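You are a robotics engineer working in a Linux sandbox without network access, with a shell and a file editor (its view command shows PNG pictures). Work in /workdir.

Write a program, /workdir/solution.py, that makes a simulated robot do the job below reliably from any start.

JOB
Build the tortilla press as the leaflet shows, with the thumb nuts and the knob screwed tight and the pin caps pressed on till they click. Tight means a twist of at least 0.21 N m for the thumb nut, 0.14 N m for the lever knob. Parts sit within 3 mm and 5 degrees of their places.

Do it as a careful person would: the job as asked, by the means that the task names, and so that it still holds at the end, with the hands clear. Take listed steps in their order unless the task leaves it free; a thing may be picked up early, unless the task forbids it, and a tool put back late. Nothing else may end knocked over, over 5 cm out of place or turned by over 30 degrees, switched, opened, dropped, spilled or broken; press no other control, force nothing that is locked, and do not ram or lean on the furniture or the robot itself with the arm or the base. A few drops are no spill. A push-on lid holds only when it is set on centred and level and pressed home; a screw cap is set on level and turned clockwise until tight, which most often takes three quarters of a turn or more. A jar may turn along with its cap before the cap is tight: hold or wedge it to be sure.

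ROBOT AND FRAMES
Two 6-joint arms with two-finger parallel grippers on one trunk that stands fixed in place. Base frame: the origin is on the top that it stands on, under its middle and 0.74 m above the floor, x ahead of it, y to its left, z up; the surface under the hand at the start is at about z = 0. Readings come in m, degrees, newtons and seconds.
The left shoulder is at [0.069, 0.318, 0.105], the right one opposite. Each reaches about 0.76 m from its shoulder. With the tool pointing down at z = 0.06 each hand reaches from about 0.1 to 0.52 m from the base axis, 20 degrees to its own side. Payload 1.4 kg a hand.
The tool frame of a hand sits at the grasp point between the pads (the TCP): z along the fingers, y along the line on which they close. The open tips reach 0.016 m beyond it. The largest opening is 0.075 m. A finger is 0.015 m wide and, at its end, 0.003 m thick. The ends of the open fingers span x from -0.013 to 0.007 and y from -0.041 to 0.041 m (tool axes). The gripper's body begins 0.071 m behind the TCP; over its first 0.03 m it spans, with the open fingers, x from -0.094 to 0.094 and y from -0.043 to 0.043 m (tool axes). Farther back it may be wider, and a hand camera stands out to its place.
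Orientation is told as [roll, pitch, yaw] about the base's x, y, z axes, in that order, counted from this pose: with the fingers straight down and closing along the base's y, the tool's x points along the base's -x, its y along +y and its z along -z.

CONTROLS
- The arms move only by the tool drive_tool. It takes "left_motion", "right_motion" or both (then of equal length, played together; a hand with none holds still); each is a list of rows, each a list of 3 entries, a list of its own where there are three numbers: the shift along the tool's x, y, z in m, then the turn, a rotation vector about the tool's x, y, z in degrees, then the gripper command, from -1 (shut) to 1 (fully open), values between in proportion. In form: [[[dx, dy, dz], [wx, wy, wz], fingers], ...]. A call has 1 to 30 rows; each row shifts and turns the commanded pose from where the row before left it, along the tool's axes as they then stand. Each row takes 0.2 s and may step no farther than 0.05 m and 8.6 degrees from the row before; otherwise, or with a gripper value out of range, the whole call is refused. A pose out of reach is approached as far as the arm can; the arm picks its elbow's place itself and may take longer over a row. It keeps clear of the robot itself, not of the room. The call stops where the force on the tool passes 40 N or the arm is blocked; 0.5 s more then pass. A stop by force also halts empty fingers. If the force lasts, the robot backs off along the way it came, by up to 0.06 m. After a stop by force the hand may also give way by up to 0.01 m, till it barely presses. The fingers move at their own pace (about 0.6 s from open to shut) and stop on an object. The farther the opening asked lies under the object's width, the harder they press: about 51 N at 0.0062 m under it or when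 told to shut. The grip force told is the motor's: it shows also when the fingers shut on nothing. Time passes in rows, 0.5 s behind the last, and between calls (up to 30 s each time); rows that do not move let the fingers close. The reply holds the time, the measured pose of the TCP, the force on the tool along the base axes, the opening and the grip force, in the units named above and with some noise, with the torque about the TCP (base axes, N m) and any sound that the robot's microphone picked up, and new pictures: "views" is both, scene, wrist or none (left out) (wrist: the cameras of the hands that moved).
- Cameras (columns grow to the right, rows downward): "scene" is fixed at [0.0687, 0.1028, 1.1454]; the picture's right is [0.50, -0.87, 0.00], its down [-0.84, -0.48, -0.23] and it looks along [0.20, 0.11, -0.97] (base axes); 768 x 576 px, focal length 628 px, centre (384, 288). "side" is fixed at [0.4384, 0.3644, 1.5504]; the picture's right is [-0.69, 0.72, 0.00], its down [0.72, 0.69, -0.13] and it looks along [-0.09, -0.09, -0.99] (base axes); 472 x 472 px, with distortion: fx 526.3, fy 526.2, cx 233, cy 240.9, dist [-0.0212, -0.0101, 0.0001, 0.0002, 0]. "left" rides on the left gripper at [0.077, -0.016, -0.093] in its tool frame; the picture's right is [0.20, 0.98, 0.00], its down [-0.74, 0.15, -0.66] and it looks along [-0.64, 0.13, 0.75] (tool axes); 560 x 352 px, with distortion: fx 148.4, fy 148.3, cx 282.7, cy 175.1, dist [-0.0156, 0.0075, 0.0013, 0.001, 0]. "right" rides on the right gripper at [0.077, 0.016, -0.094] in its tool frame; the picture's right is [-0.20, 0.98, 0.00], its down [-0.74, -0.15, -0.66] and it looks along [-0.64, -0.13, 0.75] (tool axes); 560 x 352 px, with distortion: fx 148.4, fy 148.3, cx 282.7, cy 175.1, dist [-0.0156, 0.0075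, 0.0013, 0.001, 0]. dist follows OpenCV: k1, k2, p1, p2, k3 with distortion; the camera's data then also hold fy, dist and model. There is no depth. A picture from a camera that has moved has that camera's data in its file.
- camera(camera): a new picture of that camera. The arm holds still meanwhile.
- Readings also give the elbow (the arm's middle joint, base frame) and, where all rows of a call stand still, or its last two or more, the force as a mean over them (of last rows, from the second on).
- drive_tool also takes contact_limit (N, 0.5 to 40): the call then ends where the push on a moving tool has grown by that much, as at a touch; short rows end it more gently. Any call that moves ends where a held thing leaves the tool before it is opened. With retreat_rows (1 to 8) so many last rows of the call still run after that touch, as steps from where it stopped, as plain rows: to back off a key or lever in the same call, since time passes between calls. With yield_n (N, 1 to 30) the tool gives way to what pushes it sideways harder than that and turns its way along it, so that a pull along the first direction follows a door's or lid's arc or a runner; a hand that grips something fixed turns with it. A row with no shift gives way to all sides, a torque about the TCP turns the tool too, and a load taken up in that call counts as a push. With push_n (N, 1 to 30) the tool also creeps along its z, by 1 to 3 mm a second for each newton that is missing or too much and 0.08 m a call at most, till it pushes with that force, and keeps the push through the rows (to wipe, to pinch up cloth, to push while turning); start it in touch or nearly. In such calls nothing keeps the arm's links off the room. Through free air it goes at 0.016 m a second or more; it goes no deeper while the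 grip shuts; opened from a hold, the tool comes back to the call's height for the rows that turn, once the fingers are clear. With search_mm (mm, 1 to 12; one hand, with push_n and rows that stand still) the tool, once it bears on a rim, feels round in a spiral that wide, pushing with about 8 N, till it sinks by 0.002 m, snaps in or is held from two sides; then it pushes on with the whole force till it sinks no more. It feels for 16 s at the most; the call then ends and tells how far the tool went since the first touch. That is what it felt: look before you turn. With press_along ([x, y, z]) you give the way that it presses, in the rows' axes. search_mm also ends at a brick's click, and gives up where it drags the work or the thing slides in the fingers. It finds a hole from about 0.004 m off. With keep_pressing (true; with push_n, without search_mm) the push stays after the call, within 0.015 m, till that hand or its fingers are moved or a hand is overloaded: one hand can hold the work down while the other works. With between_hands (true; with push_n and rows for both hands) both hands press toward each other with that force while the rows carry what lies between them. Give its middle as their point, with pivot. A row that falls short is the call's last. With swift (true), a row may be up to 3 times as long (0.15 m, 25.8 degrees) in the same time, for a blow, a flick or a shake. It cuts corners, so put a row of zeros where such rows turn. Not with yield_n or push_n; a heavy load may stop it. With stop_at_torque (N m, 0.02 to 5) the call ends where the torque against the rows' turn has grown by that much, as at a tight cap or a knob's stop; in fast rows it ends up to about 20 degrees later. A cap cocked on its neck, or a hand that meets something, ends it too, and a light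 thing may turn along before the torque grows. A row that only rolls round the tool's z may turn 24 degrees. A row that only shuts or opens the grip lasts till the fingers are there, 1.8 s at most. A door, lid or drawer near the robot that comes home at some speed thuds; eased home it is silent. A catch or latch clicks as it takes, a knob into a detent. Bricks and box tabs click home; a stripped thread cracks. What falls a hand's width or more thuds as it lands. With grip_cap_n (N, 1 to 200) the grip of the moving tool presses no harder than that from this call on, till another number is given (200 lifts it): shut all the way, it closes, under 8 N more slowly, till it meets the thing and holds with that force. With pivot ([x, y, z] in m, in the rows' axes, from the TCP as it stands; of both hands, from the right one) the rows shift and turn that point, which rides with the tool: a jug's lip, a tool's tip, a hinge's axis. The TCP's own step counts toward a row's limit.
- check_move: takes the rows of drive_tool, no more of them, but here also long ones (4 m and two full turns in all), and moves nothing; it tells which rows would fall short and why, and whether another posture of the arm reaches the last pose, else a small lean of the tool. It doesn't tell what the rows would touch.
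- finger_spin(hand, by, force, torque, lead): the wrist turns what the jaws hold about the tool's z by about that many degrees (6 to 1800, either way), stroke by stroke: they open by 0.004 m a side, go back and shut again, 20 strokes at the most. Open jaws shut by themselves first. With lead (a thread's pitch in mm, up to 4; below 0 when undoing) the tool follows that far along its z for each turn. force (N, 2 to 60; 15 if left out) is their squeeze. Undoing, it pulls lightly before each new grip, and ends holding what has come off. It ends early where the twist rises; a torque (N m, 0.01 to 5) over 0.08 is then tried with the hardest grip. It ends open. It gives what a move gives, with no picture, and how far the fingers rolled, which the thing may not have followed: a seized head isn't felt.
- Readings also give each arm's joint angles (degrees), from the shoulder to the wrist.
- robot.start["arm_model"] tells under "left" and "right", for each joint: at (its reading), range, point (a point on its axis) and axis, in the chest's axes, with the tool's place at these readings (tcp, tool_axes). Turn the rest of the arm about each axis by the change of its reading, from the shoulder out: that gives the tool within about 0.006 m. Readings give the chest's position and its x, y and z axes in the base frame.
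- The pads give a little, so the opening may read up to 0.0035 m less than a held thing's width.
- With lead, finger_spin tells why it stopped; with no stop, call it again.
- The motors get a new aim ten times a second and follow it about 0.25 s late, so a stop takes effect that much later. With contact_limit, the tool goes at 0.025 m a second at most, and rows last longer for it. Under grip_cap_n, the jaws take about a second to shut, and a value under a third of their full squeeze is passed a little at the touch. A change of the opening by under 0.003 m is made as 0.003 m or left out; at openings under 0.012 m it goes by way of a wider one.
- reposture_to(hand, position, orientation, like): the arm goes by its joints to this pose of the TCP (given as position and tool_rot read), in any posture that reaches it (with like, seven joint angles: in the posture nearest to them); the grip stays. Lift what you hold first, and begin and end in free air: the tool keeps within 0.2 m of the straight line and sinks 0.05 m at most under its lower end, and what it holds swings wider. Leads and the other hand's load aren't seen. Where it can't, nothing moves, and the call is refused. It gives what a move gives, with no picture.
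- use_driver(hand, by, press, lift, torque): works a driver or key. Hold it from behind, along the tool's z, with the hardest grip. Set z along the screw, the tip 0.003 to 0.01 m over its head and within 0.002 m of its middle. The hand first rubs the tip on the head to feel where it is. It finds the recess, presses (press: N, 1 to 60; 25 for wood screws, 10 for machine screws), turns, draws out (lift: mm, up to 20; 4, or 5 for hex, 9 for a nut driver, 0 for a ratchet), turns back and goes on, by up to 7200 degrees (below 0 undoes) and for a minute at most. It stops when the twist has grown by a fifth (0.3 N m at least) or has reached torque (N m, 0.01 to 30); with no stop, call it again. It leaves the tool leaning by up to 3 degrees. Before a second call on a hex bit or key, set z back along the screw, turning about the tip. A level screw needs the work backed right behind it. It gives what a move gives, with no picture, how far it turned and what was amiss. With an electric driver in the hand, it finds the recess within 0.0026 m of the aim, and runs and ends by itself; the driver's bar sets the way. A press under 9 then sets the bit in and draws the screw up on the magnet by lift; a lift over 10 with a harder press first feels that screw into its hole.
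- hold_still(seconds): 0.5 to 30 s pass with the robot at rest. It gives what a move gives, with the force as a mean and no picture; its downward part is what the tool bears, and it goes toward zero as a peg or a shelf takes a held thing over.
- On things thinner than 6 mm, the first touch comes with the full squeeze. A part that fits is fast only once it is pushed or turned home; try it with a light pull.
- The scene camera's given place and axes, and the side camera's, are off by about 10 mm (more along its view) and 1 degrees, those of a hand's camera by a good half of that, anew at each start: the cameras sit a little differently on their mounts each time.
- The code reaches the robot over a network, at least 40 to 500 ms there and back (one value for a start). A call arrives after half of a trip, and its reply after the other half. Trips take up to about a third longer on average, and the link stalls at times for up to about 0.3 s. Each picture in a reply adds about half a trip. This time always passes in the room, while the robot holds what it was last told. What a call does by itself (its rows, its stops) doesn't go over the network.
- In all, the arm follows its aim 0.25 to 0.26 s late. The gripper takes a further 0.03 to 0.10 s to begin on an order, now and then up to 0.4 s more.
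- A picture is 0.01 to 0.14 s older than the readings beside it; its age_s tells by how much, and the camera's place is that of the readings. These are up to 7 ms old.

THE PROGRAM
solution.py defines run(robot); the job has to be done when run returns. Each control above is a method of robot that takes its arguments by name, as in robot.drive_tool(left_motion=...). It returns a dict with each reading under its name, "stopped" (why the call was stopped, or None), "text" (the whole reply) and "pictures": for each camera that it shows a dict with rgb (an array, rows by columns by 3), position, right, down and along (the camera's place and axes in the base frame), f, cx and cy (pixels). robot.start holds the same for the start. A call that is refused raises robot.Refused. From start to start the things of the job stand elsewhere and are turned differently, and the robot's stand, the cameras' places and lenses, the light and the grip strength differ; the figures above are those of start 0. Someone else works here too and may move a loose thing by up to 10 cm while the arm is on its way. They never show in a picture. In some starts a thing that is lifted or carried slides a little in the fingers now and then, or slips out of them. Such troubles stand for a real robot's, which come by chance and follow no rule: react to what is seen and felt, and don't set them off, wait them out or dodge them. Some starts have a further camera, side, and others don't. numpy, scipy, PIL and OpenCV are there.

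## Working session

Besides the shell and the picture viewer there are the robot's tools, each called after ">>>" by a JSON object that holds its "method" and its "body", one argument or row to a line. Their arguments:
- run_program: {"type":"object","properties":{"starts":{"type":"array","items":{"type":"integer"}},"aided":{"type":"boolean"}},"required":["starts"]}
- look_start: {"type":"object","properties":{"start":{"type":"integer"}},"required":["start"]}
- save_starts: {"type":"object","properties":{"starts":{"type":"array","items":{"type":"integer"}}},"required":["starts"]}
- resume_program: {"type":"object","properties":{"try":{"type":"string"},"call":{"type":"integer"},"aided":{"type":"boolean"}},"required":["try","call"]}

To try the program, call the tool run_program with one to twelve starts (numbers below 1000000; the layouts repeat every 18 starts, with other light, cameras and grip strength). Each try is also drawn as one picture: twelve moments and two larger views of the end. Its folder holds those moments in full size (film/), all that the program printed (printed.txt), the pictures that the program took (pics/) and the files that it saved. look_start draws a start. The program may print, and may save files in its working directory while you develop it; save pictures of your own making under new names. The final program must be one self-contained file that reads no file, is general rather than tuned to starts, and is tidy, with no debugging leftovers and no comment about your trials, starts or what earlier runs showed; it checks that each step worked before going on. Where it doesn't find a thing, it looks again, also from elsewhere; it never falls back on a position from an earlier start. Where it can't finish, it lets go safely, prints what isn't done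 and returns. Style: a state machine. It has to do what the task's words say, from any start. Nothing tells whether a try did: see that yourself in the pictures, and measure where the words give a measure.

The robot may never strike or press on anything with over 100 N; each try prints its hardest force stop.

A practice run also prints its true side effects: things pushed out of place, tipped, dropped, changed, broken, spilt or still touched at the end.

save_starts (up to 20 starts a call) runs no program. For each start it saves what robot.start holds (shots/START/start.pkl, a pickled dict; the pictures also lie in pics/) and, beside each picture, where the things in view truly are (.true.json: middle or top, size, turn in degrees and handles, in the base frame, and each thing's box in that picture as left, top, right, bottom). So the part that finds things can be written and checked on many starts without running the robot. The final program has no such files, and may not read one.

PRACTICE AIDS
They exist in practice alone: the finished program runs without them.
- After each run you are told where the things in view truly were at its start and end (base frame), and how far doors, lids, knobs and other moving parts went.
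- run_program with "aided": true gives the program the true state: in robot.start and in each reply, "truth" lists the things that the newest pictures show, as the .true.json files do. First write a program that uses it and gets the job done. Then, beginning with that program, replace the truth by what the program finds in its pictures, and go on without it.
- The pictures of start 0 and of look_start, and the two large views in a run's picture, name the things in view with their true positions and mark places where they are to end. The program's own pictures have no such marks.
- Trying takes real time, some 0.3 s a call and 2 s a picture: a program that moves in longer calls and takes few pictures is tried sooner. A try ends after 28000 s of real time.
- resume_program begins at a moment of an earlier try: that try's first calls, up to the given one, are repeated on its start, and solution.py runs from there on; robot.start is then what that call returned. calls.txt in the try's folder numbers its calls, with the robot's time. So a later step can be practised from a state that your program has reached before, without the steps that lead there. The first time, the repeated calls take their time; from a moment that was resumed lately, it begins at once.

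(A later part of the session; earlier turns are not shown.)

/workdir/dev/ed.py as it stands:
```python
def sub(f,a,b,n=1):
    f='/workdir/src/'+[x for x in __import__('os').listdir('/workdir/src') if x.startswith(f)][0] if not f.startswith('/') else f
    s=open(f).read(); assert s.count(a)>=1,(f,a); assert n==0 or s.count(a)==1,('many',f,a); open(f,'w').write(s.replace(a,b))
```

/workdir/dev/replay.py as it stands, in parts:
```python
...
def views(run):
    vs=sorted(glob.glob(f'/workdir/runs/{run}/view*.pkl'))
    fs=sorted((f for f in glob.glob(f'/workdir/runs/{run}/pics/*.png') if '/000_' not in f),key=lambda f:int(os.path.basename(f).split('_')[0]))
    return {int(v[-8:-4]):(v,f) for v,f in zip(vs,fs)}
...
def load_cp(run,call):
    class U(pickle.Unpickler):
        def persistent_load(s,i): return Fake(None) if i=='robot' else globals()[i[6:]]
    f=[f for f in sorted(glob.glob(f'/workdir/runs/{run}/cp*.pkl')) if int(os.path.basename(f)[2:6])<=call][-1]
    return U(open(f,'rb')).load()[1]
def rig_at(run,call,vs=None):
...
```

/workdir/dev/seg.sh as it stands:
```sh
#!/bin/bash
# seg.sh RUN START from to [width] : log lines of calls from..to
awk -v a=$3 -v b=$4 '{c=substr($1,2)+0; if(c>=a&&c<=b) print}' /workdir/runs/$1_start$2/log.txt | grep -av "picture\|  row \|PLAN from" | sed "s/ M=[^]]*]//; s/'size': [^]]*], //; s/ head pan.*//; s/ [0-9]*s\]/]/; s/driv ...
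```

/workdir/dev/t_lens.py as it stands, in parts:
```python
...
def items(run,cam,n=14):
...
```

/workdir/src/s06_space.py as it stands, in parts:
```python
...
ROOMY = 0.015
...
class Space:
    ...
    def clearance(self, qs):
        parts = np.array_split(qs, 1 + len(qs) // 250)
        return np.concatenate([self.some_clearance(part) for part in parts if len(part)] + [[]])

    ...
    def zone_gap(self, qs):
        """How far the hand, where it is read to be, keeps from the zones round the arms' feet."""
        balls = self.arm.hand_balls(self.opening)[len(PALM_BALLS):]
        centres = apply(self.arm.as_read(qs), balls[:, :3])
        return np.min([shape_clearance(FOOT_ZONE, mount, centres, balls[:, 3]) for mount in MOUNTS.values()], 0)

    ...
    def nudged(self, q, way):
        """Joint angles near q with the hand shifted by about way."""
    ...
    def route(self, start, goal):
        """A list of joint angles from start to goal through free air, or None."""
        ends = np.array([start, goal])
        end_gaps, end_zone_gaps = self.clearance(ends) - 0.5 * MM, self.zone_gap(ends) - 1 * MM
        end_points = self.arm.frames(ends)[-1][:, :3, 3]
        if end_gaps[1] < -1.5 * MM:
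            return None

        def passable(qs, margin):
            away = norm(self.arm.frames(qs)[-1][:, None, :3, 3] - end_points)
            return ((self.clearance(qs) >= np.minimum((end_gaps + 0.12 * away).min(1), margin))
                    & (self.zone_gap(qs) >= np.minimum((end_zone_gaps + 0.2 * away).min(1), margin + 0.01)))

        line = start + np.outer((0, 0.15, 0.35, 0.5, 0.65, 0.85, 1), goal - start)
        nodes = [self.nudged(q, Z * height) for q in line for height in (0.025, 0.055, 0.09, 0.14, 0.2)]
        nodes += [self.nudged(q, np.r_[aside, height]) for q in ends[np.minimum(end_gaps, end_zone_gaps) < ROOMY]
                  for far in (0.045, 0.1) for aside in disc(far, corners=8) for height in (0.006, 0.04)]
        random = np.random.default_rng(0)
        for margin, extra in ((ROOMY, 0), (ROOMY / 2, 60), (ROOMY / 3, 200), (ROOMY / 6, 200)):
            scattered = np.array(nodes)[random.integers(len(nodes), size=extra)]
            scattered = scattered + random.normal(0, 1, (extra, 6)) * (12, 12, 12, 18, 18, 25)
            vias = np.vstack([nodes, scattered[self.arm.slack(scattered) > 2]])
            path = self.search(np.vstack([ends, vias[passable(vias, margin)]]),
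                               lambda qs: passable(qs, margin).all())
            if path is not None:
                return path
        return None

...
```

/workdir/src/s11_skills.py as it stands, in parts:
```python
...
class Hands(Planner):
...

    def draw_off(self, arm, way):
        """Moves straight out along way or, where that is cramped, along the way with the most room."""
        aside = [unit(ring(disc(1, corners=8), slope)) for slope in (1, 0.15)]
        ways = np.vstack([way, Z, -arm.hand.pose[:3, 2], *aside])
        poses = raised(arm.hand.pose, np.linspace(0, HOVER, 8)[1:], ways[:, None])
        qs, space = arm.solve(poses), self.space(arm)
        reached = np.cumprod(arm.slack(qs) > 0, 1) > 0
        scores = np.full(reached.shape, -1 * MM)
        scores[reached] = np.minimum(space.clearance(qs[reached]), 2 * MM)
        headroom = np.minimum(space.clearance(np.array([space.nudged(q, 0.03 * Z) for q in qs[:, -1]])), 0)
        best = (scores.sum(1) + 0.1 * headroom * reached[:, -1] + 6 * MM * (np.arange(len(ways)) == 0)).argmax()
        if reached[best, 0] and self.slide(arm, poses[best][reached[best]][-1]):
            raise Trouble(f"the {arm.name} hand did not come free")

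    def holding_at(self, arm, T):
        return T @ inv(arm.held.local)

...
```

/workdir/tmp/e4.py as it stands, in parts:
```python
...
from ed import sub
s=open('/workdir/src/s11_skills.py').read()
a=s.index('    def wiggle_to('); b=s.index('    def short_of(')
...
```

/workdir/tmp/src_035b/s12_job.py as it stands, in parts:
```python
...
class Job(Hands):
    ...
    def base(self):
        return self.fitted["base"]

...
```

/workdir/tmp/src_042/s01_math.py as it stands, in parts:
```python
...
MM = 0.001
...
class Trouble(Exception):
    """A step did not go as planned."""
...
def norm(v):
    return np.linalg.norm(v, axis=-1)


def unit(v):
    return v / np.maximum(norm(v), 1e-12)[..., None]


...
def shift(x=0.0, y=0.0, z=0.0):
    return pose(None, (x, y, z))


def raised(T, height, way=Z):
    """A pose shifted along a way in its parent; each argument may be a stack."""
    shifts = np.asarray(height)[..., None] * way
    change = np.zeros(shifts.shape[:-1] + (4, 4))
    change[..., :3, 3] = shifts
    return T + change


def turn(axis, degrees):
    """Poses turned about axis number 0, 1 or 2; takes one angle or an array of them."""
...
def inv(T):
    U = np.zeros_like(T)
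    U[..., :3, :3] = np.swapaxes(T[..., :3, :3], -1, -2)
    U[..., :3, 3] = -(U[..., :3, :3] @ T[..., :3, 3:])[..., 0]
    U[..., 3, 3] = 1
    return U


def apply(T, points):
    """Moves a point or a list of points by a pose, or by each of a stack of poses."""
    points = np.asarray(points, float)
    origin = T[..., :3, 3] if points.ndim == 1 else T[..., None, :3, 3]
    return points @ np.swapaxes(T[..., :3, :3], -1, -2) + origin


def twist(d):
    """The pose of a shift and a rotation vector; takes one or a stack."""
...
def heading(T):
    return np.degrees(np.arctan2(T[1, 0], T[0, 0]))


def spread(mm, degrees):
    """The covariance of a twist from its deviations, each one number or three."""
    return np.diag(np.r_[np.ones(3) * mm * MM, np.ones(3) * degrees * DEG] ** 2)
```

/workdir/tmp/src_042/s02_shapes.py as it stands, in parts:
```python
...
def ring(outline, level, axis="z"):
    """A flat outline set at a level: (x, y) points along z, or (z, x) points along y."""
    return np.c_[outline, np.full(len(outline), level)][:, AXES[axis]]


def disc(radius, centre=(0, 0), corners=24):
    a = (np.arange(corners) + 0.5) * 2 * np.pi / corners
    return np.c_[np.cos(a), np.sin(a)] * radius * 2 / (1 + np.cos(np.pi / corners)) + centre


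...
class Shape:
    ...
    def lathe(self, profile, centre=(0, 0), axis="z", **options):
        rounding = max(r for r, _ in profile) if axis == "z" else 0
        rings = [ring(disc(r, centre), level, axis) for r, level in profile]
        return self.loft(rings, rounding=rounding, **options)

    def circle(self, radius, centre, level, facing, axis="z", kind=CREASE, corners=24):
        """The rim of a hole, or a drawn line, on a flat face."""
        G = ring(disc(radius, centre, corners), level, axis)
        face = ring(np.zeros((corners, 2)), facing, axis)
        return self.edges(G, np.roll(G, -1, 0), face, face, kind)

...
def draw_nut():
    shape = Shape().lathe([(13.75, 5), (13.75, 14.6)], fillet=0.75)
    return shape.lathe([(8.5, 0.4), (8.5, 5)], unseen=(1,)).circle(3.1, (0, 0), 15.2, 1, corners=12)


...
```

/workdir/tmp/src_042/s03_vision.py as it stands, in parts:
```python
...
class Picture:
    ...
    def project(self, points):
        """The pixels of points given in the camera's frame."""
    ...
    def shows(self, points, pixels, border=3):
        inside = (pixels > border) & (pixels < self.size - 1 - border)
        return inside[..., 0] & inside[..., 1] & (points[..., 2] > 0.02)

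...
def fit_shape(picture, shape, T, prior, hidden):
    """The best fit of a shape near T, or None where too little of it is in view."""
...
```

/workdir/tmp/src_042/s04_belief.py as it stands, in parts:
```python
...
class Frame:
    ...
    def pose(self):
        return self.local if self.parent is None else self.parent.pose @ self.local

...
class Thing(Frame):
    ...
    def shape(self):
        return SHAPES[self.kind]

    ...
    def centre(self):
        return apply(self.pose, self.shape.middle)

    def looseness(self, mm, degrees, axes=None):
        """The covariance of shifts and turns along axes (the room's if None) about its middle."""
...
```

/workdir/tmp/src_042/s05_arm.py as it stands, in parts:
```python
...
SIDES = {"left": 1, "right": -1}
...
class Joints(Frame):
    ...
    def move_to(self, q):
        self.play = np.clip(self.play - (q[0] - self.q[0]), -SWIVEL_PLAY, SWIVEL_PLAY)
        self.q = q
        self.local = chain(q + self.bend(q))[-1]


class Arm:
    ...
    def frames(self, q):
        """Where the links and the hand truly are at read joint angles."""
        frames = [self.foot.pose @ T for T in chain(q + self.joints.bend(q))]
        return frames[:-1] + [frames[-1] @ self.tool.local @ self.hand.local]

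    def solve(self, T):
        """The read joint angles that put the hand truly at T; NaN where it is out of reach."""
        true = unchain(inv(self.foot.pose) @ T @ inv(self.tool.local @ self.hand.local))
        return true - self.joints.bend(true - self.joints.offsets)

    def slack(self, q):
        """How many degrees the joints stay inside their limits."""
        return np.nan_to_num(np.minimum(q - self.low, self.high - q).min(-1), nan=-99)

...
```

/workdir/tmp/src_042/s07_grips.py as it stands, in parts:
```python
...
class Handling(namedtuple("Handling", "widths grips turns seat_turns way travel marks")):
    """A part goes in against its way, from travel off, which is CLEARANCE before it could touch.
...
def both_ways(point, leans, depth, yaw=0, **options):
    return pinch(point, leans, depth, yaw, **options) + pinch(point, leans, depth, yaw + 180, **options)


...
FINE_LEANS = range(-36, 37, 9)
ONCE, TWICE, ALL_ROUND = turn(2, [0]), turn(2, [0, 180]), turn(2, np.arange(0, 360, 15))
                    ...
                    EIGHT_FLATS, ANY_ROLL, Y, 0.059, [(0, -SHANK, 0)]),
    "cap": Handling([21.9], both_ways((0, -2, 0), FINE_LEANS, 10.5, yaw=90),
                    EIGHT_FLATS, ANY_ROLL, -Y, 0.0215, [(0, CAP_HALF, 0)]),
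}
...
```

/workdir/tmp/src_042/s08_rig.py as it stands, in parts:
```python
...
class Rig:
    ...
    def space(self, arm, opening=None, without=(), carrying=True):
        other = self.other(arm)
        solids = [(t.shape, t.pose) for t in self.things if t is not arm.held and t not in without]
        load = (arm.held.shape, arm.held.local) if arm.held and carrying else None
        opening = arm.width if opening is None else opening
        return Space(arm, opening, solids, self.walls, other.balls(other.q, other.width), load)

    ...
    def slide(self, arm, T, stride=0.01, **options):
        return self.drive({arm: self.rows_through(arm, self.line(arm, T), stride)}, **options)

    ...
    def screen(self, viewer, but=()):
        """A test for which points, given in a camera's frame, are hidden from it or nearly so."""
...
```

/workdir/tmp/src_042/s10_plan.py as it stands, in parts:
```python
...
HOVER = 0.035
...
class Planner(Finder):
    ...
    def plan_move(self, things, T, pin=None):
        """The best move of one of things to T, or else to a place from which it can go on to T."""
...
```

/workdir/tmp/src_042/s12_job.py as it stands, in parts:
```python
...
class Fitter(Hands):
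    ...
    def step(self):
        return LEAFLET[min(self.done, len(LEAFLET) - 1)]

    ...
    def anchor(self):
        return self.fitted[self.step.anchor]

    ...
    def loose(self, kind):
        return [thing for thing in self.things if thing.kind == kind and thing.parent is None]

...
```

```bash
cd /workdir/dev; export OMP_NUM_THREADS=1; python - <<'E'
from ed import *
import re
s=open('/workdir/src/s11_skills.py').read()
a=s.index("    def draw_off("); b=s.index("    def holding_at(")
s=s[:a]+'''    def draw_off(self, arm, way):
        """Moves straight out along way or, where that is cramped, along the way with the most room and headroom."""
        aside = [unit(ring(disc(1, corners=8), slope)) for slope in (1, 0.15)]
        ways = np.vstack([way, Z, -arm.hand.pose[:3, 2], *aside])
        poses = raised(arm.hand.pose, np.linspace(0, HOVER, 8)[1:], ways[:, None])
        qs = arm.solve(np.concatenate([poses, raised(poses[:, -1:], 0.03)], 1))
        reached = np.cumprod(arm.slack(qs) > 0, 1) > 0
        scores = np.full(reached.shape, -1 * MM)
        scores[reached] = np.minimum(self.space(arm).clearance(qs[reached]), 2 * MM)
        best = (scores[:, :-1].sum(1) + 0.05 * scores[:, -1] + 6 * MM * (np.arange(len(ways)) == 0)).argmax()
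        if reached[best, 0] and self.slide(arm, poses[best][reached[best, :-1]][-1]):
            raise Trouble(f"the {arm.name} hand did not come free")

'''+s[b:]
open('/workdir/src/s11_skills.py','w').write(s)
sub('s07','''    "cap": Handling([21.9], both_ways((0, -2, 0), FINE_LEANS, 10.5, yaw=90),
''','''    "cap": Handling((21.9, 18), both_ways((0, -2, 0), FINE_LEANS, 10.5, yaw=90) + both_ways((0, 0, 0), (0, 22), 10, cost=2),
''')
E
grep -n "^def raised" -A8 ../src/s01*.py
cat > t_85.py <<'E'
from replay import *
job=load_cp('042_start85',103); arm=job.arms[0]; sp=job.space(arm)
print(arm.hand.pose[:3,3], arm.held.pose[:3,3], heading(arm.held.pose))
T=job.holding_at(arm,job.base.pose@raised(job.step.seat,0.021)); 
goal=[q for q in arm.solve(np.array([job.holding_at(arm,job.base.pose@raised(job.step.seat,0.021)@U) for U in TWICE])) if arm.slack(q)>0][0]
t0=time.time(); p=sp.route(arm.q,goal); print(None if p is None else (arm.frames(p)[-1][:,:3,3]/MM).round(), time.time()-t0)
job.slide=lambda arm,T,*a:print('draw',(T[:3,3]-arm.hand.pose[:3,3])/MM)
q0=arm.solve(raised(arm.hand.pose,1,np.array([0.03,0.0137,-0.006]))); arm.joints.move_to(q0); job.draw_off(arm,Z)
E
python t_85.py; cat >t_91c.py <<'E'
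from replay import *
job=load_cp('042_start91',803)
job.permits=lambda *a:True; job.park=lambda a:None
t0=time.time(); m=job.plan_move(job.loose('cap'),job.anchor.pose@job.step.seat,job.pin); print(m.cost,m.arm.name,m.is_relay,m.grip.round(2),m.place.round(2),time.time()-t0)
E
python t_91c.py
```

```text
59:def raised(T, height, way=Z):
60-    """A pose shifted along a way in its parent; each argument may be a stack."""
61-    shifts = np.asarray(height)[..., None] * way
62-    change = np.zeros(shifts.shape[:-1] + (4, 4))
63-    change[..., :3, 3] = shifts
64-    return T + change
65-
66-
67-def turn(axis, degrees):
[0.1452 0.3853 0.0408] [0.145  0.3854 0.0062] 90.57225024886854
None 17.18648052215576
draw [ 32.0043 -13.2566   4.9984]
3.889717008248361 right True [[-0.71  0.    0.71 -0.01]
 [-0.    1.    0.    0.  ]
 [-0.71 -0.   -0.71  0.01]
 [ 0.    0.    0.    1.  ]] [[ 0.44  0.78  0.44  0.3 ]
 [-0.55  0.62 -0.55 -0.42]
 [-0.71 -0.    0.71  0.01]
 [ 0.    0.    0.    1.  ]] 1.2452330589294434
```

```bash
cd /workdir/dev; export OMP_NUM_THREADS=1; cat > t_85b.py <<'E'
from replay import *
job=load_cp('042_start85',103); arm=job.arms[0]; sp=job.space(arm)
goal=[q for q in arm.solve(np.array([job.holding_at(arm,job.base.pose@raised(job.step.seat,0.021)@U) for U in TWICE])) if arm.slack(q)>0]
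print(job.step.name, arm.q, goal, sp.clearance(np.array(goal)), sp.zone_gap(np.array(goal)), sp.clearance(arm.q[None]))
for x in job.things: print(x.kind,(x.centre/MM).round(),round(heading(x.pose)))
for far in (0.045,0.1):
  for a in disc(far,corners=8):
    for h in (0.006,0.04):
        q=sp.nudged(arm.q,np.r_[a,h]); l=np.linspace(arm.q,q,12)
        print((a/MM).round(),h,(arm.frames(q)[-1][:3,3]/MM).round(),(sp.clearance(l)/MM).round(1)[::2],(sp.zone_gap(l)/MM).round()[[1,-1]])
E
python t_85b.py; grep -n "STAND" ../src/s02*.py ../src/s05*.py
```

```text
hinge bracket [ 31.776  -36.4765  57.2902  61.5999  13.0749 -53.564 ] [array([-33.6572,  36.8497, -25.4994,  67.1643,   8.5894, -34.8035])] [0.0076] [0.04] [0.0014]
base [294.  59.  20.] 6
leaflet [613.  81. 131.] 1
fork [177.  45.  72.] 6
pad [ 283. -235.    9.] 5
rest [391. 242.   7.] 17
nut [187. 212.   8.] 0
nut [ 102. -179.    8.] 0
nut [ 391. -204.    8.] 0
pin [417. 262.  11.] 17
cap [ 358. -115.   11.] -14
cap [244. -92.  11.] 4
pin [359. 244.  11.] 17
nut [493. 173.   8.] 0
plate [442. 436.  31.] 3
knob [ 458. -269.   17.] 0
lever [ 245. -446.   17.] -127
hinge [145. 385.  31.] 91
[43. 18.] 0.006 [188. 403.  46.] [ 1.4  0.7  0.1 -0.2  2.4  3.9] [19. 40.]
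[43. 18.] 0.04 [187. 403.  80.] [  1.4  -5.1 -11.5 -14.1 -19.7 -11.5] [19. 40.]
[18. 43.] 0.006 [162. 428.  46.] [ 1.4  0.2 -0.9  0.3  1.6  1. ] [19. 40.]
[18. 43.] 0.04 [161. 428.  80.] [  1.4  -5.5 -12.5 -15.6 -20.  -11.8] [19. 40.]
[-18.  43.] 0.006 [126. 426.  47.] [ 1.4 -0.1 -1.8 -1.3 -1.8 -3. ] [17. 12.]
[-18.  43.] 0.04 [125. 426.  80.] [  1.4  -6.  -13.4 -17.7 -21.2 -14.4] [17. 12.]
[-43.  18.] 0.006 [103. 400.  46.] [  1.4  -0.5  -2.5  -5.7 -13.5 -20.5] [14. -6.]
[-43.  18.] 0.04 [101. 399.  79.] [  1.4  -6.5 -14.4 -20.  -26.1 -33. ] [14. -3.]
[-43. -18.] 0.006 [104. 367.  45.] [  1.4  -0.4  -2.1  -6.4 -14.1 -20.9] [ 12. -23.]
[-43. -18.] 0.04 [101. 366.  78.] [  1.4  -6.4 -14.  -21.4 -28.6 -31.9] [ 12. -18.]
[-18. -43.] 0.006 [126. 345.  46.] [  1.4  -0.7  -8.6 -16.1 -23.1 -28.2] [ 12. -20.]
[-18. -43.] 0.04 [124. 344.  79.] [  1.4  -5.4 -12.2 -19.  -25.7 -32.3] [ 12. -15.]
[ 18. -43.] 0.006 [160. 344.  47.] [  1.4   1.   -5.3 -11.3 -17.  -22.3] [15.  9.]
[ 18. -43.] 0.04 [159. 343.  81.] [  1.4  -4.6 -10.8 -17.2 -23.4 -28.3] [15.  9.]
[ 43. -18.] 0.006 [187. 367.  47.] [1.4 1.2 0.9 0.8 3.5 4.2] [17. 40.]
[ 43. -18.] 0.04 [186. 367.  81.] [  1.4  -4.6 -10.7 -13.6 -19.2 -11.9] [18. 39.]
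[96. 40.] 0.006 [241. 423.  44.] [1.4 0.3 4.1 6.9 5.2 2.5] [24. 40.]
[96. 40.] 0.04 [241. 424.  78.] [ 1.4 -5.2 -7.1  1.3 20.1 27. ] [23. 40.]
[40. 96.] 0.006 [179. 482.  44.] [ 1.4 -0.2  3.1  7.5  9.3  8.7] [23. 40.]
[40. 96.] 0.04 [179. 483.  79.] [ 1.4 -5.8 -8.4 -0.7 18.1 37.8] [23. 40.]
[-40.  96.] 0.006 [ 97. 474.  47.] [ 1.4 -0.2  1.9  2.6  1.4  0.3] [20.  6.]
[-40.  96.] 0.04 [ 96. 474.  81.] [ 1.4 -5.8 -9.7 -0.7 14.6 28.7] [20.  5.]
[-96.  40.] 0.006 [ 51. 412.  46.] [  1.4  -1.6 -16.1 -25.8 -22.7 -31.8] [ 13. -44.]
[-96.  40.] 0.04 [ 49. 410.  79.] [  1.4  -7.5 -15.7 -23.8 -24.4 -22.8] [ 13. -22.]
[-96. -40.] 0.006 [ 54. 344.  41.] [  1.4  -2.  -17.8 -33.6 -34.4 -34.3] [  8. -43.]
[-96. -40.] 0.04 [ 68. 354.  74.] [  1.4  -7.3 -15.2 -24.9 -29.  -33.4] [  9. -35.]
[-40. -96.] 0.006 [ 99. 300.  45.] [  1.4 -11.2 -25.  -26.8 -28.6 -34. ] [  8. -43.]
[-40. -96.] 0.04 [104. 301.  78.] [  1.4  -9.7 -26.6 -41.6 -50.3 -45.4] [  9. -34.]
[ 40. -96.] 0.006 [173. 291.  49.] [  1.4  -5.2 -15.9 -22.6 -23.3 -24.4] [15. 19.]
[ 40. -96.] 0.04 [172. 291.  82.] [  1.4  -4.9 -15.4 -22.2 -28.2 -27.7] [15. 19.]
[ 96. -40.] 0.006 [237. 339.  47.] [1.4 1.8 5.5 4.4 3.1 1.6] [20. 40.]
[ 96. -40.] 0.04 [237. 340.  81.] [ 1.4 -3.9 -5.3  3.  20.  31.4] [20. 40.]
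../src/s02_shapes.py:261:STAND = draw_stand().done()
```

```bash
cd /workdir/dev; export OMP_NUM_THREADS=1; python - <<'E'
from ed import *
sub('s06',"(ROOMY / 3, 200), (ROOMY / 6, 200)):","(ROOMY / 3, 200), (ROOMY / 6, 200), (ROOMY / 20, 0)):")
E
cat >> t_85.py <<'E'
arm.joints.move_to(arm.solve(raised(arm.hand.pose,1,np.array([0.002,-0.027,0.005])))); sp=job.space(arm)
t0=time.time(); p=sp.route(arm.q,goal); print(None if p is None else (arm.frames(p)[-1][:,:3,3]/MM).round(), time.time()-t0)
E
python t_85.py; ./seg.sh 042 89 225 345 130 | cut -c1-150 | grep -v "^ *$" | grep -iE "state|trouble|wrist|pic|obs|slip|found|forget" | head -70
```

```text
[0.1452 0.3853 0.0408] [0.145  0.3854 0.0062] 90.57225024886854
[[145. 385.  41.]
 [237. 339.  47.]
 [412.  71.  82.]] 13.010584354400635
draw [ 32.0043 -13.2566   4.9984]
[[177. 372.  40.]
 [219. 354.  46.]
 [412.  72.  82.]] 4.898170232772827
[232] FORGET nut [128.09 180.33 41.15]
[232] TROUBLE the nut slipped out of the fingers
[232] STATE recover thumb nut 2
[236] STATE choose thumb nut 2
[237] SCAN found [(nut, [126.0, 221.0])] missing [] 1.4s
[239] SCAN found [] missing [] 0.4s
[256] STATE fetch thumb nut 2
[266] STATE fit thumb nut 2
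[277] STATE tighten thumb nut 2
[319] STATE tick_off thumb nut 2
[320] STATE choose thumb nut 3
[321] SCAN found [] missing [] 1.1s
[336] STATE fetch thumb nut 3
```

```bash
cd /workdir/dev; export OMP_NUM_THREADS=1; cat tr.py | head -20; python tr.py 042_start89 225 460 nut 2>&1 | cut -c1-170 | head -50; ls ../runs/042_start89/cp*; cat truth.py
```

```text
# tr.py RUN_startS from to name... : truth of named things (world mm, yaw, tilt) at each view, when it changes
import pickle,glob,sys,numpy as np
d,a,b=sys.argv[1],int(sys.argv[2]),int(sys.argv[3]); seen=[]
for f in sorted(glob.glob(f'/workdir/runs/{d}/view*.pkl')):
    c=int(f[-8:-4])
    if c<a or c>b: continue
    v=pickle.load(open(f,'rb')); o=[]
    for t in v['truth'] or []:
        if any(n in t['name'] for n in sys.argv[4:]):
            s=f"{t['name'].split()[-1]}{tuple(int(round(x*1000)) for x in t['centre'])}y{t['yaw']:.0f}t{t.get('tilt')}".replace(' ','')
            if s not in seen: o.append(s); seen.append(s)
    if o: print(c,v['camera'],*o)
225 left nut(136,189,8)y-96t0 nut(451,461,8)y-73t0 nut(479,45,8)y-172t0 nut(246,301,37)y-24t0
232 left nut(135,232,8)y88t180
266 left nut(451,463,39)y-72t1
268 left nut(241,188,55)y-150t1
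271 left nut(240,187,55)y-150t1
273 left nut(240,187,43)y-150t0
318 left nut(240,187,37)y-171t0
347 left nut(479,44,40)y-173t0
349 left nut(481,298,53)y-146t1
352 left nut(481,301,55)y-146t1
355 left nut(240,188,37)y-171t0 nut(482,300,43)y-146t0
403 left nut(482,300,37)y-165t0
433 right nut(150,214,26)y88t179
435 right nut(472,166,59)y10t180
439 right nut(476,164,57)y9t180
442 right nut(475,166,58)y9t180
446 right nut(475,165,57)y9t180
450 right nut(476,164,48)y9t179
453 right nut(475,165,38)y8t180
../runs/042_start89/cp0063_151.40.pkl
../runs/042_start89/cp0111_269.70.pkl
../runs/042_start89/cp0145_348.30.pkl
../runs/042_start89/cp0169_402.00.pkl
../runs/042_start89/cp0220_572.00.pkl
../runs/042_start89/cp0221_573.10.pkl
../runs/042_start89/cp0277_667.50.pkl
../runs/042_start89/cp0319_805.80.pkl
../runs/042_start89/cp0320_806.80.pkl
../runs/042_start89/cp0359_868.30.pkl
../runs/042_start89/cp0404_1018.70.pkl
../runs/042_start89/cp0405_1019.80.pkl
../runs/042_start89/cp0454_1115.00.pkl
../runs/042_start89/cp0713_1710.50.pkl
TRUTH_KINDS={'press base':('base',90),'hinge bracket':('hinge',90),'lever bracket':('fork',90),'pressing plate':('plate',90),'press lever':('lever',90),'wear pad':('pad',0),'thumb nut':('nut',0),'lever knob':('knob',0),'pin cap':('cap',29),'pivot pin':('pin',-34),'pin rest':('rest',90),'tortilla press leaflet':('leaflet',90)}
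def truth_pose(t):
    key,dy=TRUTH_KINDS[t['name']]; c=np.array(t['centre'],float); R=turn(2,t['yaw']+dy)
    if key=='leaflet': return key,shift(c[0],c[1])@R@shift(-0.078)@turn(1,30)
    p=c-R[:3,:3]@SHAPES[key].middle; p[2]={'pin':0.0112,'cap':0.0111}.get(key,0)
    return key,pose(R[:3,:3],p)
```

```bash
cd /workdir/dev; export OMP_NUM_THREADS=1; cat > t_inv.py <<'E'
from replay import *
FL={'up':shift(),'inv':shift(z=0.0152)@turn(0,180)}
def test(run,a,b,crop=None):
    vs=views(run)
    for c in sorted(vs):
        if c<a or c>b: continue
        v=pickle.load(open(vs[c][0],'rb'))
        if v['camera'] not in SIDES: continue
        try: job,v,p=rig_at(run,c,vs)
        except Exception as e: print(c,'err',e); continue
        cam=job.arms[v['camera']=='right'].camera
        for t in job.loose('nut'):
            d=norm(t.centre-cam.pose[:3,3]); U=inv(cam.pose); pt=apply(U,t.centre)
            if d>0.3 or not p.shows(pt,p.project(pt)): continue
            out=[]; hid=job.screen(cam,[t])
            for n,F in FL.items():
                T=shift(*t.pose[:2,3])@F; t.local=T
                f=fit_shape(p,t.shape,U@T,t.looseness((3,3,1.5),0.5)+spread(0.1,0.05),hid)
                out.append(f"{n} {f.score:.2f}/{f.size:.0f} dz{(T@twist(f.offset)-T)[2,3]/MM:.1f}" if f else n+' none')
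            print(c,v['camera'],(t.centre[:2]/MM).round(),f"d{d/MM:.0f} el{np.degrees(np.arcsin(unit(cam.pose[:3,3]-t.centre)[2])):.0f}",*out)
            if crop is not None and norm(t.centre[:2]-crop)<0.04 and d<0.2:
                u=p.project(pt).astype(int); im=np.pad(p.rgb,((40,40),(40,40),(0,0)))[u[1]:u[1]+80,u[0]:u[0]+80]; crops.append(cv2.resize(im[...,::-1],None,fx=4,fy=4,interpolation=cv2.INTER_CUBIC))
crops=[]
test('042_start89',220,435,np.array([0.13,0.22]))
cv2.imwrite('/workdir/tmp/a.png',np.hstack(crops[:5]))
E
python t_inv.py
```

```text
225 left [128. 181.] d167 el60 up 0.48/64 dz-0.5 inv 0.35/63 dz0.5
227 left [128. 181.] d160 el58 up 0.45/73 dz-0.4 inv 0.29/65 dz0.4
239 left [126. 221.] d207 el77 up 0.44/49 dz-0.8 inv 0.33/67 dz-0.4
258 left [444. 451.] d163 el52 up 0.55/72 dz0.1 inv 0.32/66 dz0.9
261 left [444. 451.] d157 el51 up 0.55/77 dz-0.1 inv 0.35/81 dz1.2
268 left [126. 222.] d155 el67 up 0.43/70 dz-0.6 inv 0.40/83 dz0.3
271 left [126. 222.] d154 el67 up 0.41/70 dz-0.6 inv 0.38/84 dz0.2
273 left [126. 222.] d144 el65 up 0.43/70 dz-0.8 inv 0.39/84 dz0.3
276 left [232. 178.] d160 el59 up none inv none
276 left [126. 222.] d174 el69 up 0.42/62 dz-0.7 inv 0.43/69 dz-0.2
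279 left [126. 222.] d199 el69 up 0.39/83 dz-1.8 inv 0.35/111 dz-0.9
281 left [126. 222.] d194 el68 up 0.43/87 dz-2.2 inv 0.38/116 dz-1.0
318 left [126. 222.] d205 el70 up 0.39/67 dz-1.2 inv 0.34/99 dz-0.9
338 left [471.  35.] d161 el45 up 0.59/70 dz-0.1 inv 0.43/88 dz1.8
340 left [471.  35.] d154 el43 up 0.58/76 dz-0.2 inv 0.45/92 dz1.6
423 right [126. 221.] d153 el19 up 0.51/65 dz-3.2 inv 0.57/89 dz0.4
426 right [129. 221.] d146 el17 up 0.43/77 dz-1.7 inv 0.51/93 dz2.0
```

View /workdir/tmp/a.png

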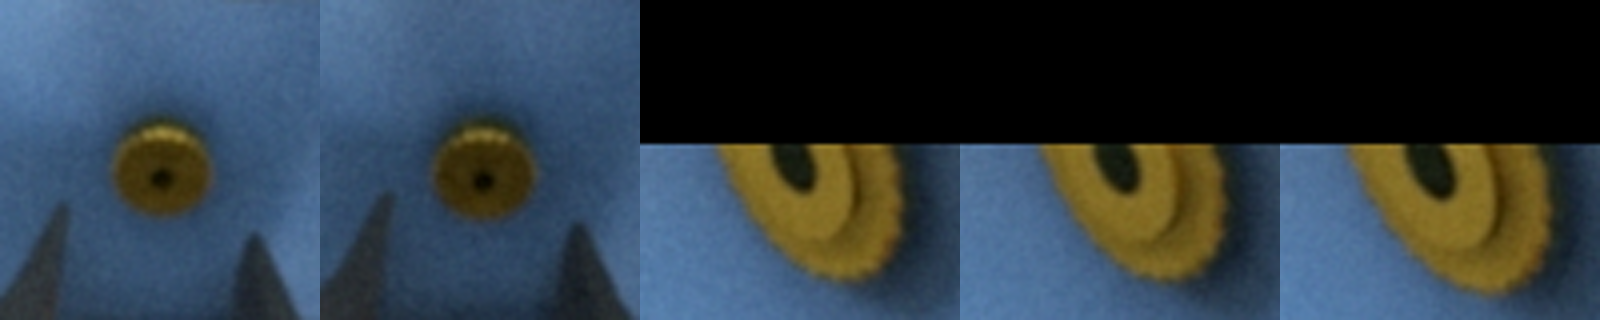

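```bash
cd /workdir/dev; export OMP_NUM_THREADS=1; sed -n '/^class Shape/,/^def draw_base/p' ../src/s02*.py | head -135; sed -n '/def outline/,/^$/p;/^def match_edges/,/^$/p' ../src/s03*.py
```

```text
class Shape:
    """Convex solids, with points sampled along their edges and a box round each."""

    def __init__(self, step=1.5):
        self.step = step
        self.samples, self.solids, self.boxes = [], [], []

    def edges(self, starts, ends, faces_a, faces_b, kinds, fillets=0.0):
        kinds, fillets = np.broadcast_to(kinds, len(starts)), np.broadcast_to(fillets, len(starts))
        for a, b, face_a, face_b, kind, fillet in zip(starts, ends, faces_a, faces_b, kinds, fillets):
            length = norm(b - a)
            count = max(1, round(length / self.step))
            shares = (np.arange(count)[:, None] + 0.5) / count
            common = np.r_[(b - a) / length, face_a, face_b, kind, length / count * MM, fillet * MM]
            self.samples.append(np.c_[(a + (b - a) * shares) * MM, np.tile(common, (count, 1))])
        return self

    def loft(self, rings, fillet=0.0, sharp=40, unseen=(), rounding=0.0):
        """A solid through rings of points; those numbered in unseen show no edge."""
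        G = np.array(rings, float)
        H = np.roll(G, -1, 1)
        centre = G.mean((0, 1))
        sides = unit(np.cross(H[1:] - G[:-1], G[1:] - H[:-1]))
        outward = (G[1:] + H[1:] + G[:-1] + H[:-1]) / 4 - centre
        sides *= np.sign((outward * sides).sum((1, 2)))[:, None, None]
        ends = [unit(np.cross(G[i] - G[i].mean(0), H[i] - G[i].mean(0)).sum(0)) for i in (0, -1)]
        ends = [e * np.sign(e @ (G[i].mean(0) - centre)) for e, i in zip(ends, (0, -1))]
        faces = [np.broadcast_to(ends[0], G[0].shape), *sides, np.broadcast_to(ends[1], G[0].shape)]
        runs = [(G[i], H[i], faces[i], faces[i + 1]) for i in range(len(G)) if i not in unseen]
        runs += [(G[i], G[i + 1], side, np.roll(side, 1, 0)) for i, side in enumerate(sides)]
        for a, b, face_a, face_b in runs:
            bend = (face_a * face_b).sum(1)
            self.edges(a, b, face_a, face_b, (bend < np.cos(sharp * DEG)) * CREASE, (bend < 0.3) * fillet)
        hull = G.reshape(-1, 3) * MM
        normals = np.vstack([sides.reshape(-1, 3), ends])
        low, high = hull.min(0), hull.max(0)
        middle = (low + high) / 2
        self.solids.append((normals, (hull @ normals.T).max(0), middle, norm(hull - middle).max()))
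        self.boxes.append((middle, (high - low) / 2, rounding * MM))
        return self

    def prism(self, outline, a, b, axis="z", **options):
        return self.loft([ring(outline, a, axis), ring(outline, b, axis)], **options)

    def lathe(self, profile, centre=(0, 0), axis="z", **options):
        rounding = max(r for r, _ in profile) if axis == "z" else 0
        rings = [ring(disc(r, centre), level, axis) for r, level in profile]
        return self.loft(rings, rounding=rounding, **options)

    def circle(self, radius, centre, level, facing, axis="z", kind=CREASE, corners=24):
        """The rim of a hole, or a drawn line, on a flat face."""
        G = ring(disc(radius, centre, corners), level, axis)
        face = ring(np.zeros((corners, 2)), facing, axis)
        return self.edges(G, np.roll(G, -1, 0), face, face, kind)

    def join(self, other, T):
        """Adds the edges and solids of another shape, standing at T."""
        R = T[:3, :3].T
        self.samples.append(np.c_[apply(T, other.points), other.tangents @ R, other.faces_a @ R,
                                  other.faces_b @ R, other.kinds, other.lengths, other.fillets])
        self.solids += [(normals @ R, offsets + normals @ R @ T[:3, 3], apply(T, middle), radius)
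                        for normals, offsets, middle, radius in other.solids]
        return self

    def done(self):
        table = np.vstack(self.samples)
        self.points, self.tangents, self.faces_a, self.faces_b = np.split(table[:, :12], 4, 1)
        self.kinds, self.lengths, self.fillets = table[:, 12:].T
        self.low, self.high = self.points.min(0), self.points.max(0)
        self.middle = (self.low + self.high) / 2
        self.radius = norm(self.points - self.middle).max()
        cells = np.round(self.points / min(0.014, self.radius / 2))
        self.skeleton = self.points[np.unique(cells, axis=0, return_index=True)[1]]
        return self

    def facing(self, eye):
        """Which samples lie on an outline or a crease as seen from eye."""
        sight = eye - self.points
        a, b = (sight * self.faces_a).sum(1) > 0, (sight * self.faces_b).sum(1) > 0
        return np.flatnonzero((a != b) | (a & (self.kinds != SMOOTH)))

    def rounded(self, chosen, eye):
        """Where on their fillets the chosen samples show."""
        points, face_a, face_b = self.points[chosen], self.faces_a[chosen], self.faces_b[chosen]
        a, b = (((eye - points) * face).sum(1, keepdims=True) for face in (face_a, face_b))
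        normals = unit(np.where(a * b > 0, face_a + face_b, face_a * np.abs(b) + face_b * np.abs(a)))
        return points + self.fillets[chosen, None] * (normals - face_a - face_b)

    def crispness(self, chosen, eye):
        """How far the chosen samples can be trusted: a fillet blurs a crease and lies in shadow at the foot."""
        faces = np.array([self.faces_a[chosen], self.faces_b[chosen]])
        vague = (((eye - self.points[chosen]) * faces).sum(2) > 0).all(0) | (faces[..., 2] < -0.9).any(0)
        return 1 / (1 + (vague * self.fillets[chosen] / CRISP) ** 2)

    def hides(self, eye, points, grow=-0.2 * MM):
        """Which points the solids, grown a little, hide from eye."""
        far = norm(points - eye)
        rays = (points - eye) / far[:, None]
        hidden = np.zeros(len(points), bool)
        for normals, offsets, middle, radius in self.solids:
            along = rays @ (middle - eye)
            passing = ((middle - eye) ** 2).sum() - along ** 2 < (radius + 2 * abs(grow)) ** 2
            i = np.flatnonzero(passing & (along - radius < far) & ~hidden)
            if len(i) and (normals @ eye > offsets + grow).any():
                rate = rays[i] @ normals.T
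                at = (offsets + grow - normals @ eye) / np.where(np.abs(rate) < 1e-9, 1e-9, rate)
                enter = np.maximum(np.where(rate < 0, at, -1).max(1), 0)
                hidden[i] = enter < np.minimum(np.where(rate >= 0, at, 9).min(1), far[i] - 0.3 * MM)
        return hidden


BOARD_TOP, STUD_TOP, FOOT = 26.0, 41.0, 4.0
FORK_X, FORK_STUD_Y, FORK_HOLE_Z = -118.0, 57.0, 78.0
HINGE_X, HINGE_STUD_Y, HINGE_HOLE_Z = 118.0, 68.0, 36.0
EAR_INSIDE, EAR_OUTSIDE, EAR_ABOVE_HOLE = 14.9, 18.7, 13.0
PLATE_HOLE_X, RIB_TOP, PEGS_X, PEG_TOP = 118.0, 50.0, -10.0, 62.0
PAD_TOP = 17.0
LEVER_HOLE_X, LEVER_HOLE_Z, LEVER_TOP, LEVER_STUD_X, LEVER_STUD_TOP = -110.0, 11.0, 22.0, 106.5, 33.0
SHANK, PIN_HEAD, CAP_HALF = 53.0, 17.0, 9.0
STUDS = [(x, side * y) for x, y in ((FORK_X, FORK_STUD_Y), (HINGE_X, HINGE_STUD_Y))
         for side in (1, -1)]


def stud(shape, centre, bottom, top, radius=2.8):
    profile = [(radius, bottom), (radius, top - 1), (radius - 0.8, top)]
    return shape.lathe(profile, centre, sharp=95, unseen=(0,))


def draw_base():
    def outline(self, shape, T, hidden, gap=1.5):
        """The samples of a shape at T that can be seen, about gap pixels apart, with weights."""
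        eye = inv(T)[:3, 3]
        chosen = shape.facing(eye)
        points = apply(T, shape.points[chosen])
        pixels = self.project(points)
        ahead = self.project(points + shape.tangents[chosen] @ T[:3, :3].T * 1e-4)
        spans = norm(ahead - pixels) * shape.lengths[chosen] / 1e-4 * self.shows(points, pixels)
        keep = np.diff(np.floor(np.r_[0, np.cumsum(spans)] / gap)) > 0
        keep[keep] = ~shape.hides(eye, shape.points[chosen[keep]])
        keep[keep] = ~hidden(points[keep])
        return chosen[keep], np.clip(spans[keep] / gap, 1, 2)

def match_edges(offsets, strengths, expected, sigma):
    """For each point, the miss to its likeliest edge and how good that match is."""
    misses = offsets - expected[:, None]
    quality = strengths / (strengths + 20) * np.exp(-0.5 * (misses / sigma) ** 2)
    best = quality.argmax(1)[:, None]
    return np.take_along_axis(misses, best, 1)[:, 0], np.take_along_axis(quality, best, 1)[:, 0]
```

```bash
cd /workdir/dev; export OMP_NUM_THREADS=1; python - <<'E'
from ed import *
sub('s02',"""    return shape.lathe([(8.5, 0.4), (8.5, 5)], unseen=(1,)).circle(3.1, (0, 0), 15.2, 1, corners=12)""",
"""    shape.lathe([(8.5, 0.4), (8.5, 5)], unseen=(1,))
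    return shape.circle(3.1, (0, 0), 15.2, 1, corners=12).circle(3.1, (0, 0), 0.4, -1, corners=12)""")
E
cat > t_inv.py <<'E'
from replay import *
FL={'up':shift(),'inv':shift(z=0.0152)@turn(0,180)}
def test(run,a,b,crop=None):
    vs=views(run)
    for c in sorted(vs):
        if c<a or c>b: continue
        v=pickle.load(open(vs[c][0],'rb'))
        if v['camera'] not in SIDES: continue
        try: job,v,p=rig_at(run,c,vs)
        except Exception as e: continue
        arm=job.arms[v['camera']=='right']; cam=arm.camera
        for t in job.loose('nut')+[x for x in [arm.held] if x and x.kind=='nut']:
            d=norm(t.centre-cam.pose[:3,3]); U=inv(cam.pose); pt=apply(U,t.centre)
            if d>0.3 or not p.shows(pt,p.project(pt)): continue
            out=[]; hid=job.screen(cam,[t]); P=t.pose; s=[]
            for n,F in FL.items():
                T=shift(*P[:2,3])@F if t.parent is None else P@(shift() if n=='up' else shift(z=0.0196)@turn(0,180)); t.local=T if t.parent is None else inv(t.parent.pose)@T
                f=fit_shape(p,t.shape,U@T,t.looseness((3,3,1.5),0.5)+spread(0.1,0.05),hid)
                out.append(f"{n} {f.score:.2f}/{f.size:.0f}" if f else n+' none'); s.append((f.score-0.22)*f.size if f else 0)
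            tr=[x for x in v['truth'] or [] if 'nut' in x['name']]; tr=min(tr,key=lambda x:norm(np.array(x['centre'])-t.centre),default={'tilt':-1})
            el=np.degrees(np.arcsin(unit(cam.pose[:3,3]-t.centre)[2]))
            if min(s)!=0: rows.append((tr.get('tilt',0)>90,t.parent is not None,round(el),round(d/MM),round(s[0]-s[1],1),round((s[0]-s[1])/max(s),2),c,*out))
            if crop is not None and norm(t.centre[:2]-crop)<0.04 and d<0.2:
                u=p.project(pt).astype(int); im=np.pad(p.rgb,((40,40),(40,40),(0,0)))[u[1]:u[1]+80,u[0]:u[0]+80]; crops.append(cv2.resize(im[...,::-1],None,fx=4,fy=4,interpolation=cv2.INTER_CUBIC))
crops=[];rows=[]
test('042_start89',60,452)
test('039_start62',300,600)
for r in sorted(rows):
    if r[0]: print(*r)
test('042_start90',60,400);test('042_start93',60,400)
a=np.array([r[:6] for r in rows if not r[0]],float)
for held in (0,1):
  for lo,hi in((0,30),(30,45),(45,55),(55,65),(65,90)):
    b=a[(a[:,1]==held)&(a[:,2]>=lo)&(a[:,2]<hi)]
    if len(b): print(held,lo,hi,len(b),np.percentile(b[:,4],[0,10,50,100]))
E
python t_inv.py
```

```text
True False 17 146 -7.7 -0.32 426 up 0.43/77 inv 0.52/80
True False 19 153 -9.9 -0.34 423 up 0.51/65 inv 0.58/80
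True False 44 201 -5.8 -0.22 365 up 0.57/60 inv 0.60/71
True False 51 166 -8.8 -0.41 370 up 0.51/44 inv 0.58/61
True False 52 175 -3.6 -0.21 367 up 0.54/42 inv 0.55/52
True False 65 144 -5.3 -0.26 273 up 0.43/70 inv 0.43/95
True False 67 154 -5.3 -0.29 271 up 0.41/70 inv 0.42/95
True False 67 155 -4.1 -0.22 268 up 0.43/70 inv 0.41/96
True False 68 194 -8.2 -0.31 281 up 0.43/87 inv 0.42/132
True False 69 174 -8.2 -0.4 276 up 0.42/62 inv 0.47/83
True False 69 199 -8.6 -0.38 279 up 0.39/83 inv 0.40/126
True False 70 205 -6.7 -0.37 318 up 0.39/67 inv 0.39/106
True False 77 207 -2.0 -0.16 239 up 0.44/49 inv 0.38/81
True True 9 123 -8.4 -0.34 442 up 0.42/80 inv 0.59/67
True True 9 123 -7.1 -0.34 433 up 0.39/83 inv 0.50/75
True True 9 124 -7.9 -0.32 446 up 0.42/80 inv 0.59/66
True True 9 124 -7.6 -0.4 450 up 0.37/74 inv 0.52/64
True True 10 123 -8.7 -0.34 439 up 0.44/79 inv 0.58/71
True True 10 123 -6.1 -0.26 435 up 0.44/81 inv 0.56/70
True True 42 148 -13.2 -0.7 416 up 0.31/65 inv 0.45/83
True True 42 148 -9.1 -0.46 383 up 0.39/62 inv 0.46/84
True True 43 147 -13.1 -0.39 377 up 0.56/61 inv 0.61/88
True True 43 148 -12.0 -0.57 387 up 0.36/64 inv 0.48/82
True True 43 148 -9.9 -0.44 391 up 0.41/64 inv 0.49/83
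True True 43 153 -12.3 -0.48 424 up 0.44/59 inv 0.52/84
True True 43 153 -11.2 -0.49 432 up 0.41/59 inv 0.49/84
True True 44 147 -11.0 -0.49 379 up 0.40/63 inv 0.48/86
True True 44 151 -11.7 -0.53 420 up 0.40/58 inv 0.49/82
True True 44 152 -13.1 -0.51 428 up 0.43/61 inv 0.53/82
True True 44 153 -13.8 -0.47 438 up 0.48/59 inv 0.57/84
True True 51 137 2.0 -0.16 232 up 0.02/62 inv 0.01/71
0 0 30 7 [ 1.9   3.22  6.5  11.2 ]
0 30 45 18 [ 5.1   8.48 13.4  21.9 ]
0 45 55 20 [ 3.8   6.24 10.7  19.4 ]
0 55 65 14 [11.   11.29 14.75 18.9 ]
0 65 90 20 [ 3.5   6.49  9.95 33.6 ]
1 0 30 6 [ 5.8   5.8   6.55 10.5 ]
1 30 45 8 [ 7.8   9.55 11.45 14.9 ]
1 45 55 29 [ 7.8  12.62 16.4  19.6 ]
1 55 65 4 [12.3  13.68 17.45 19.5 ]
```

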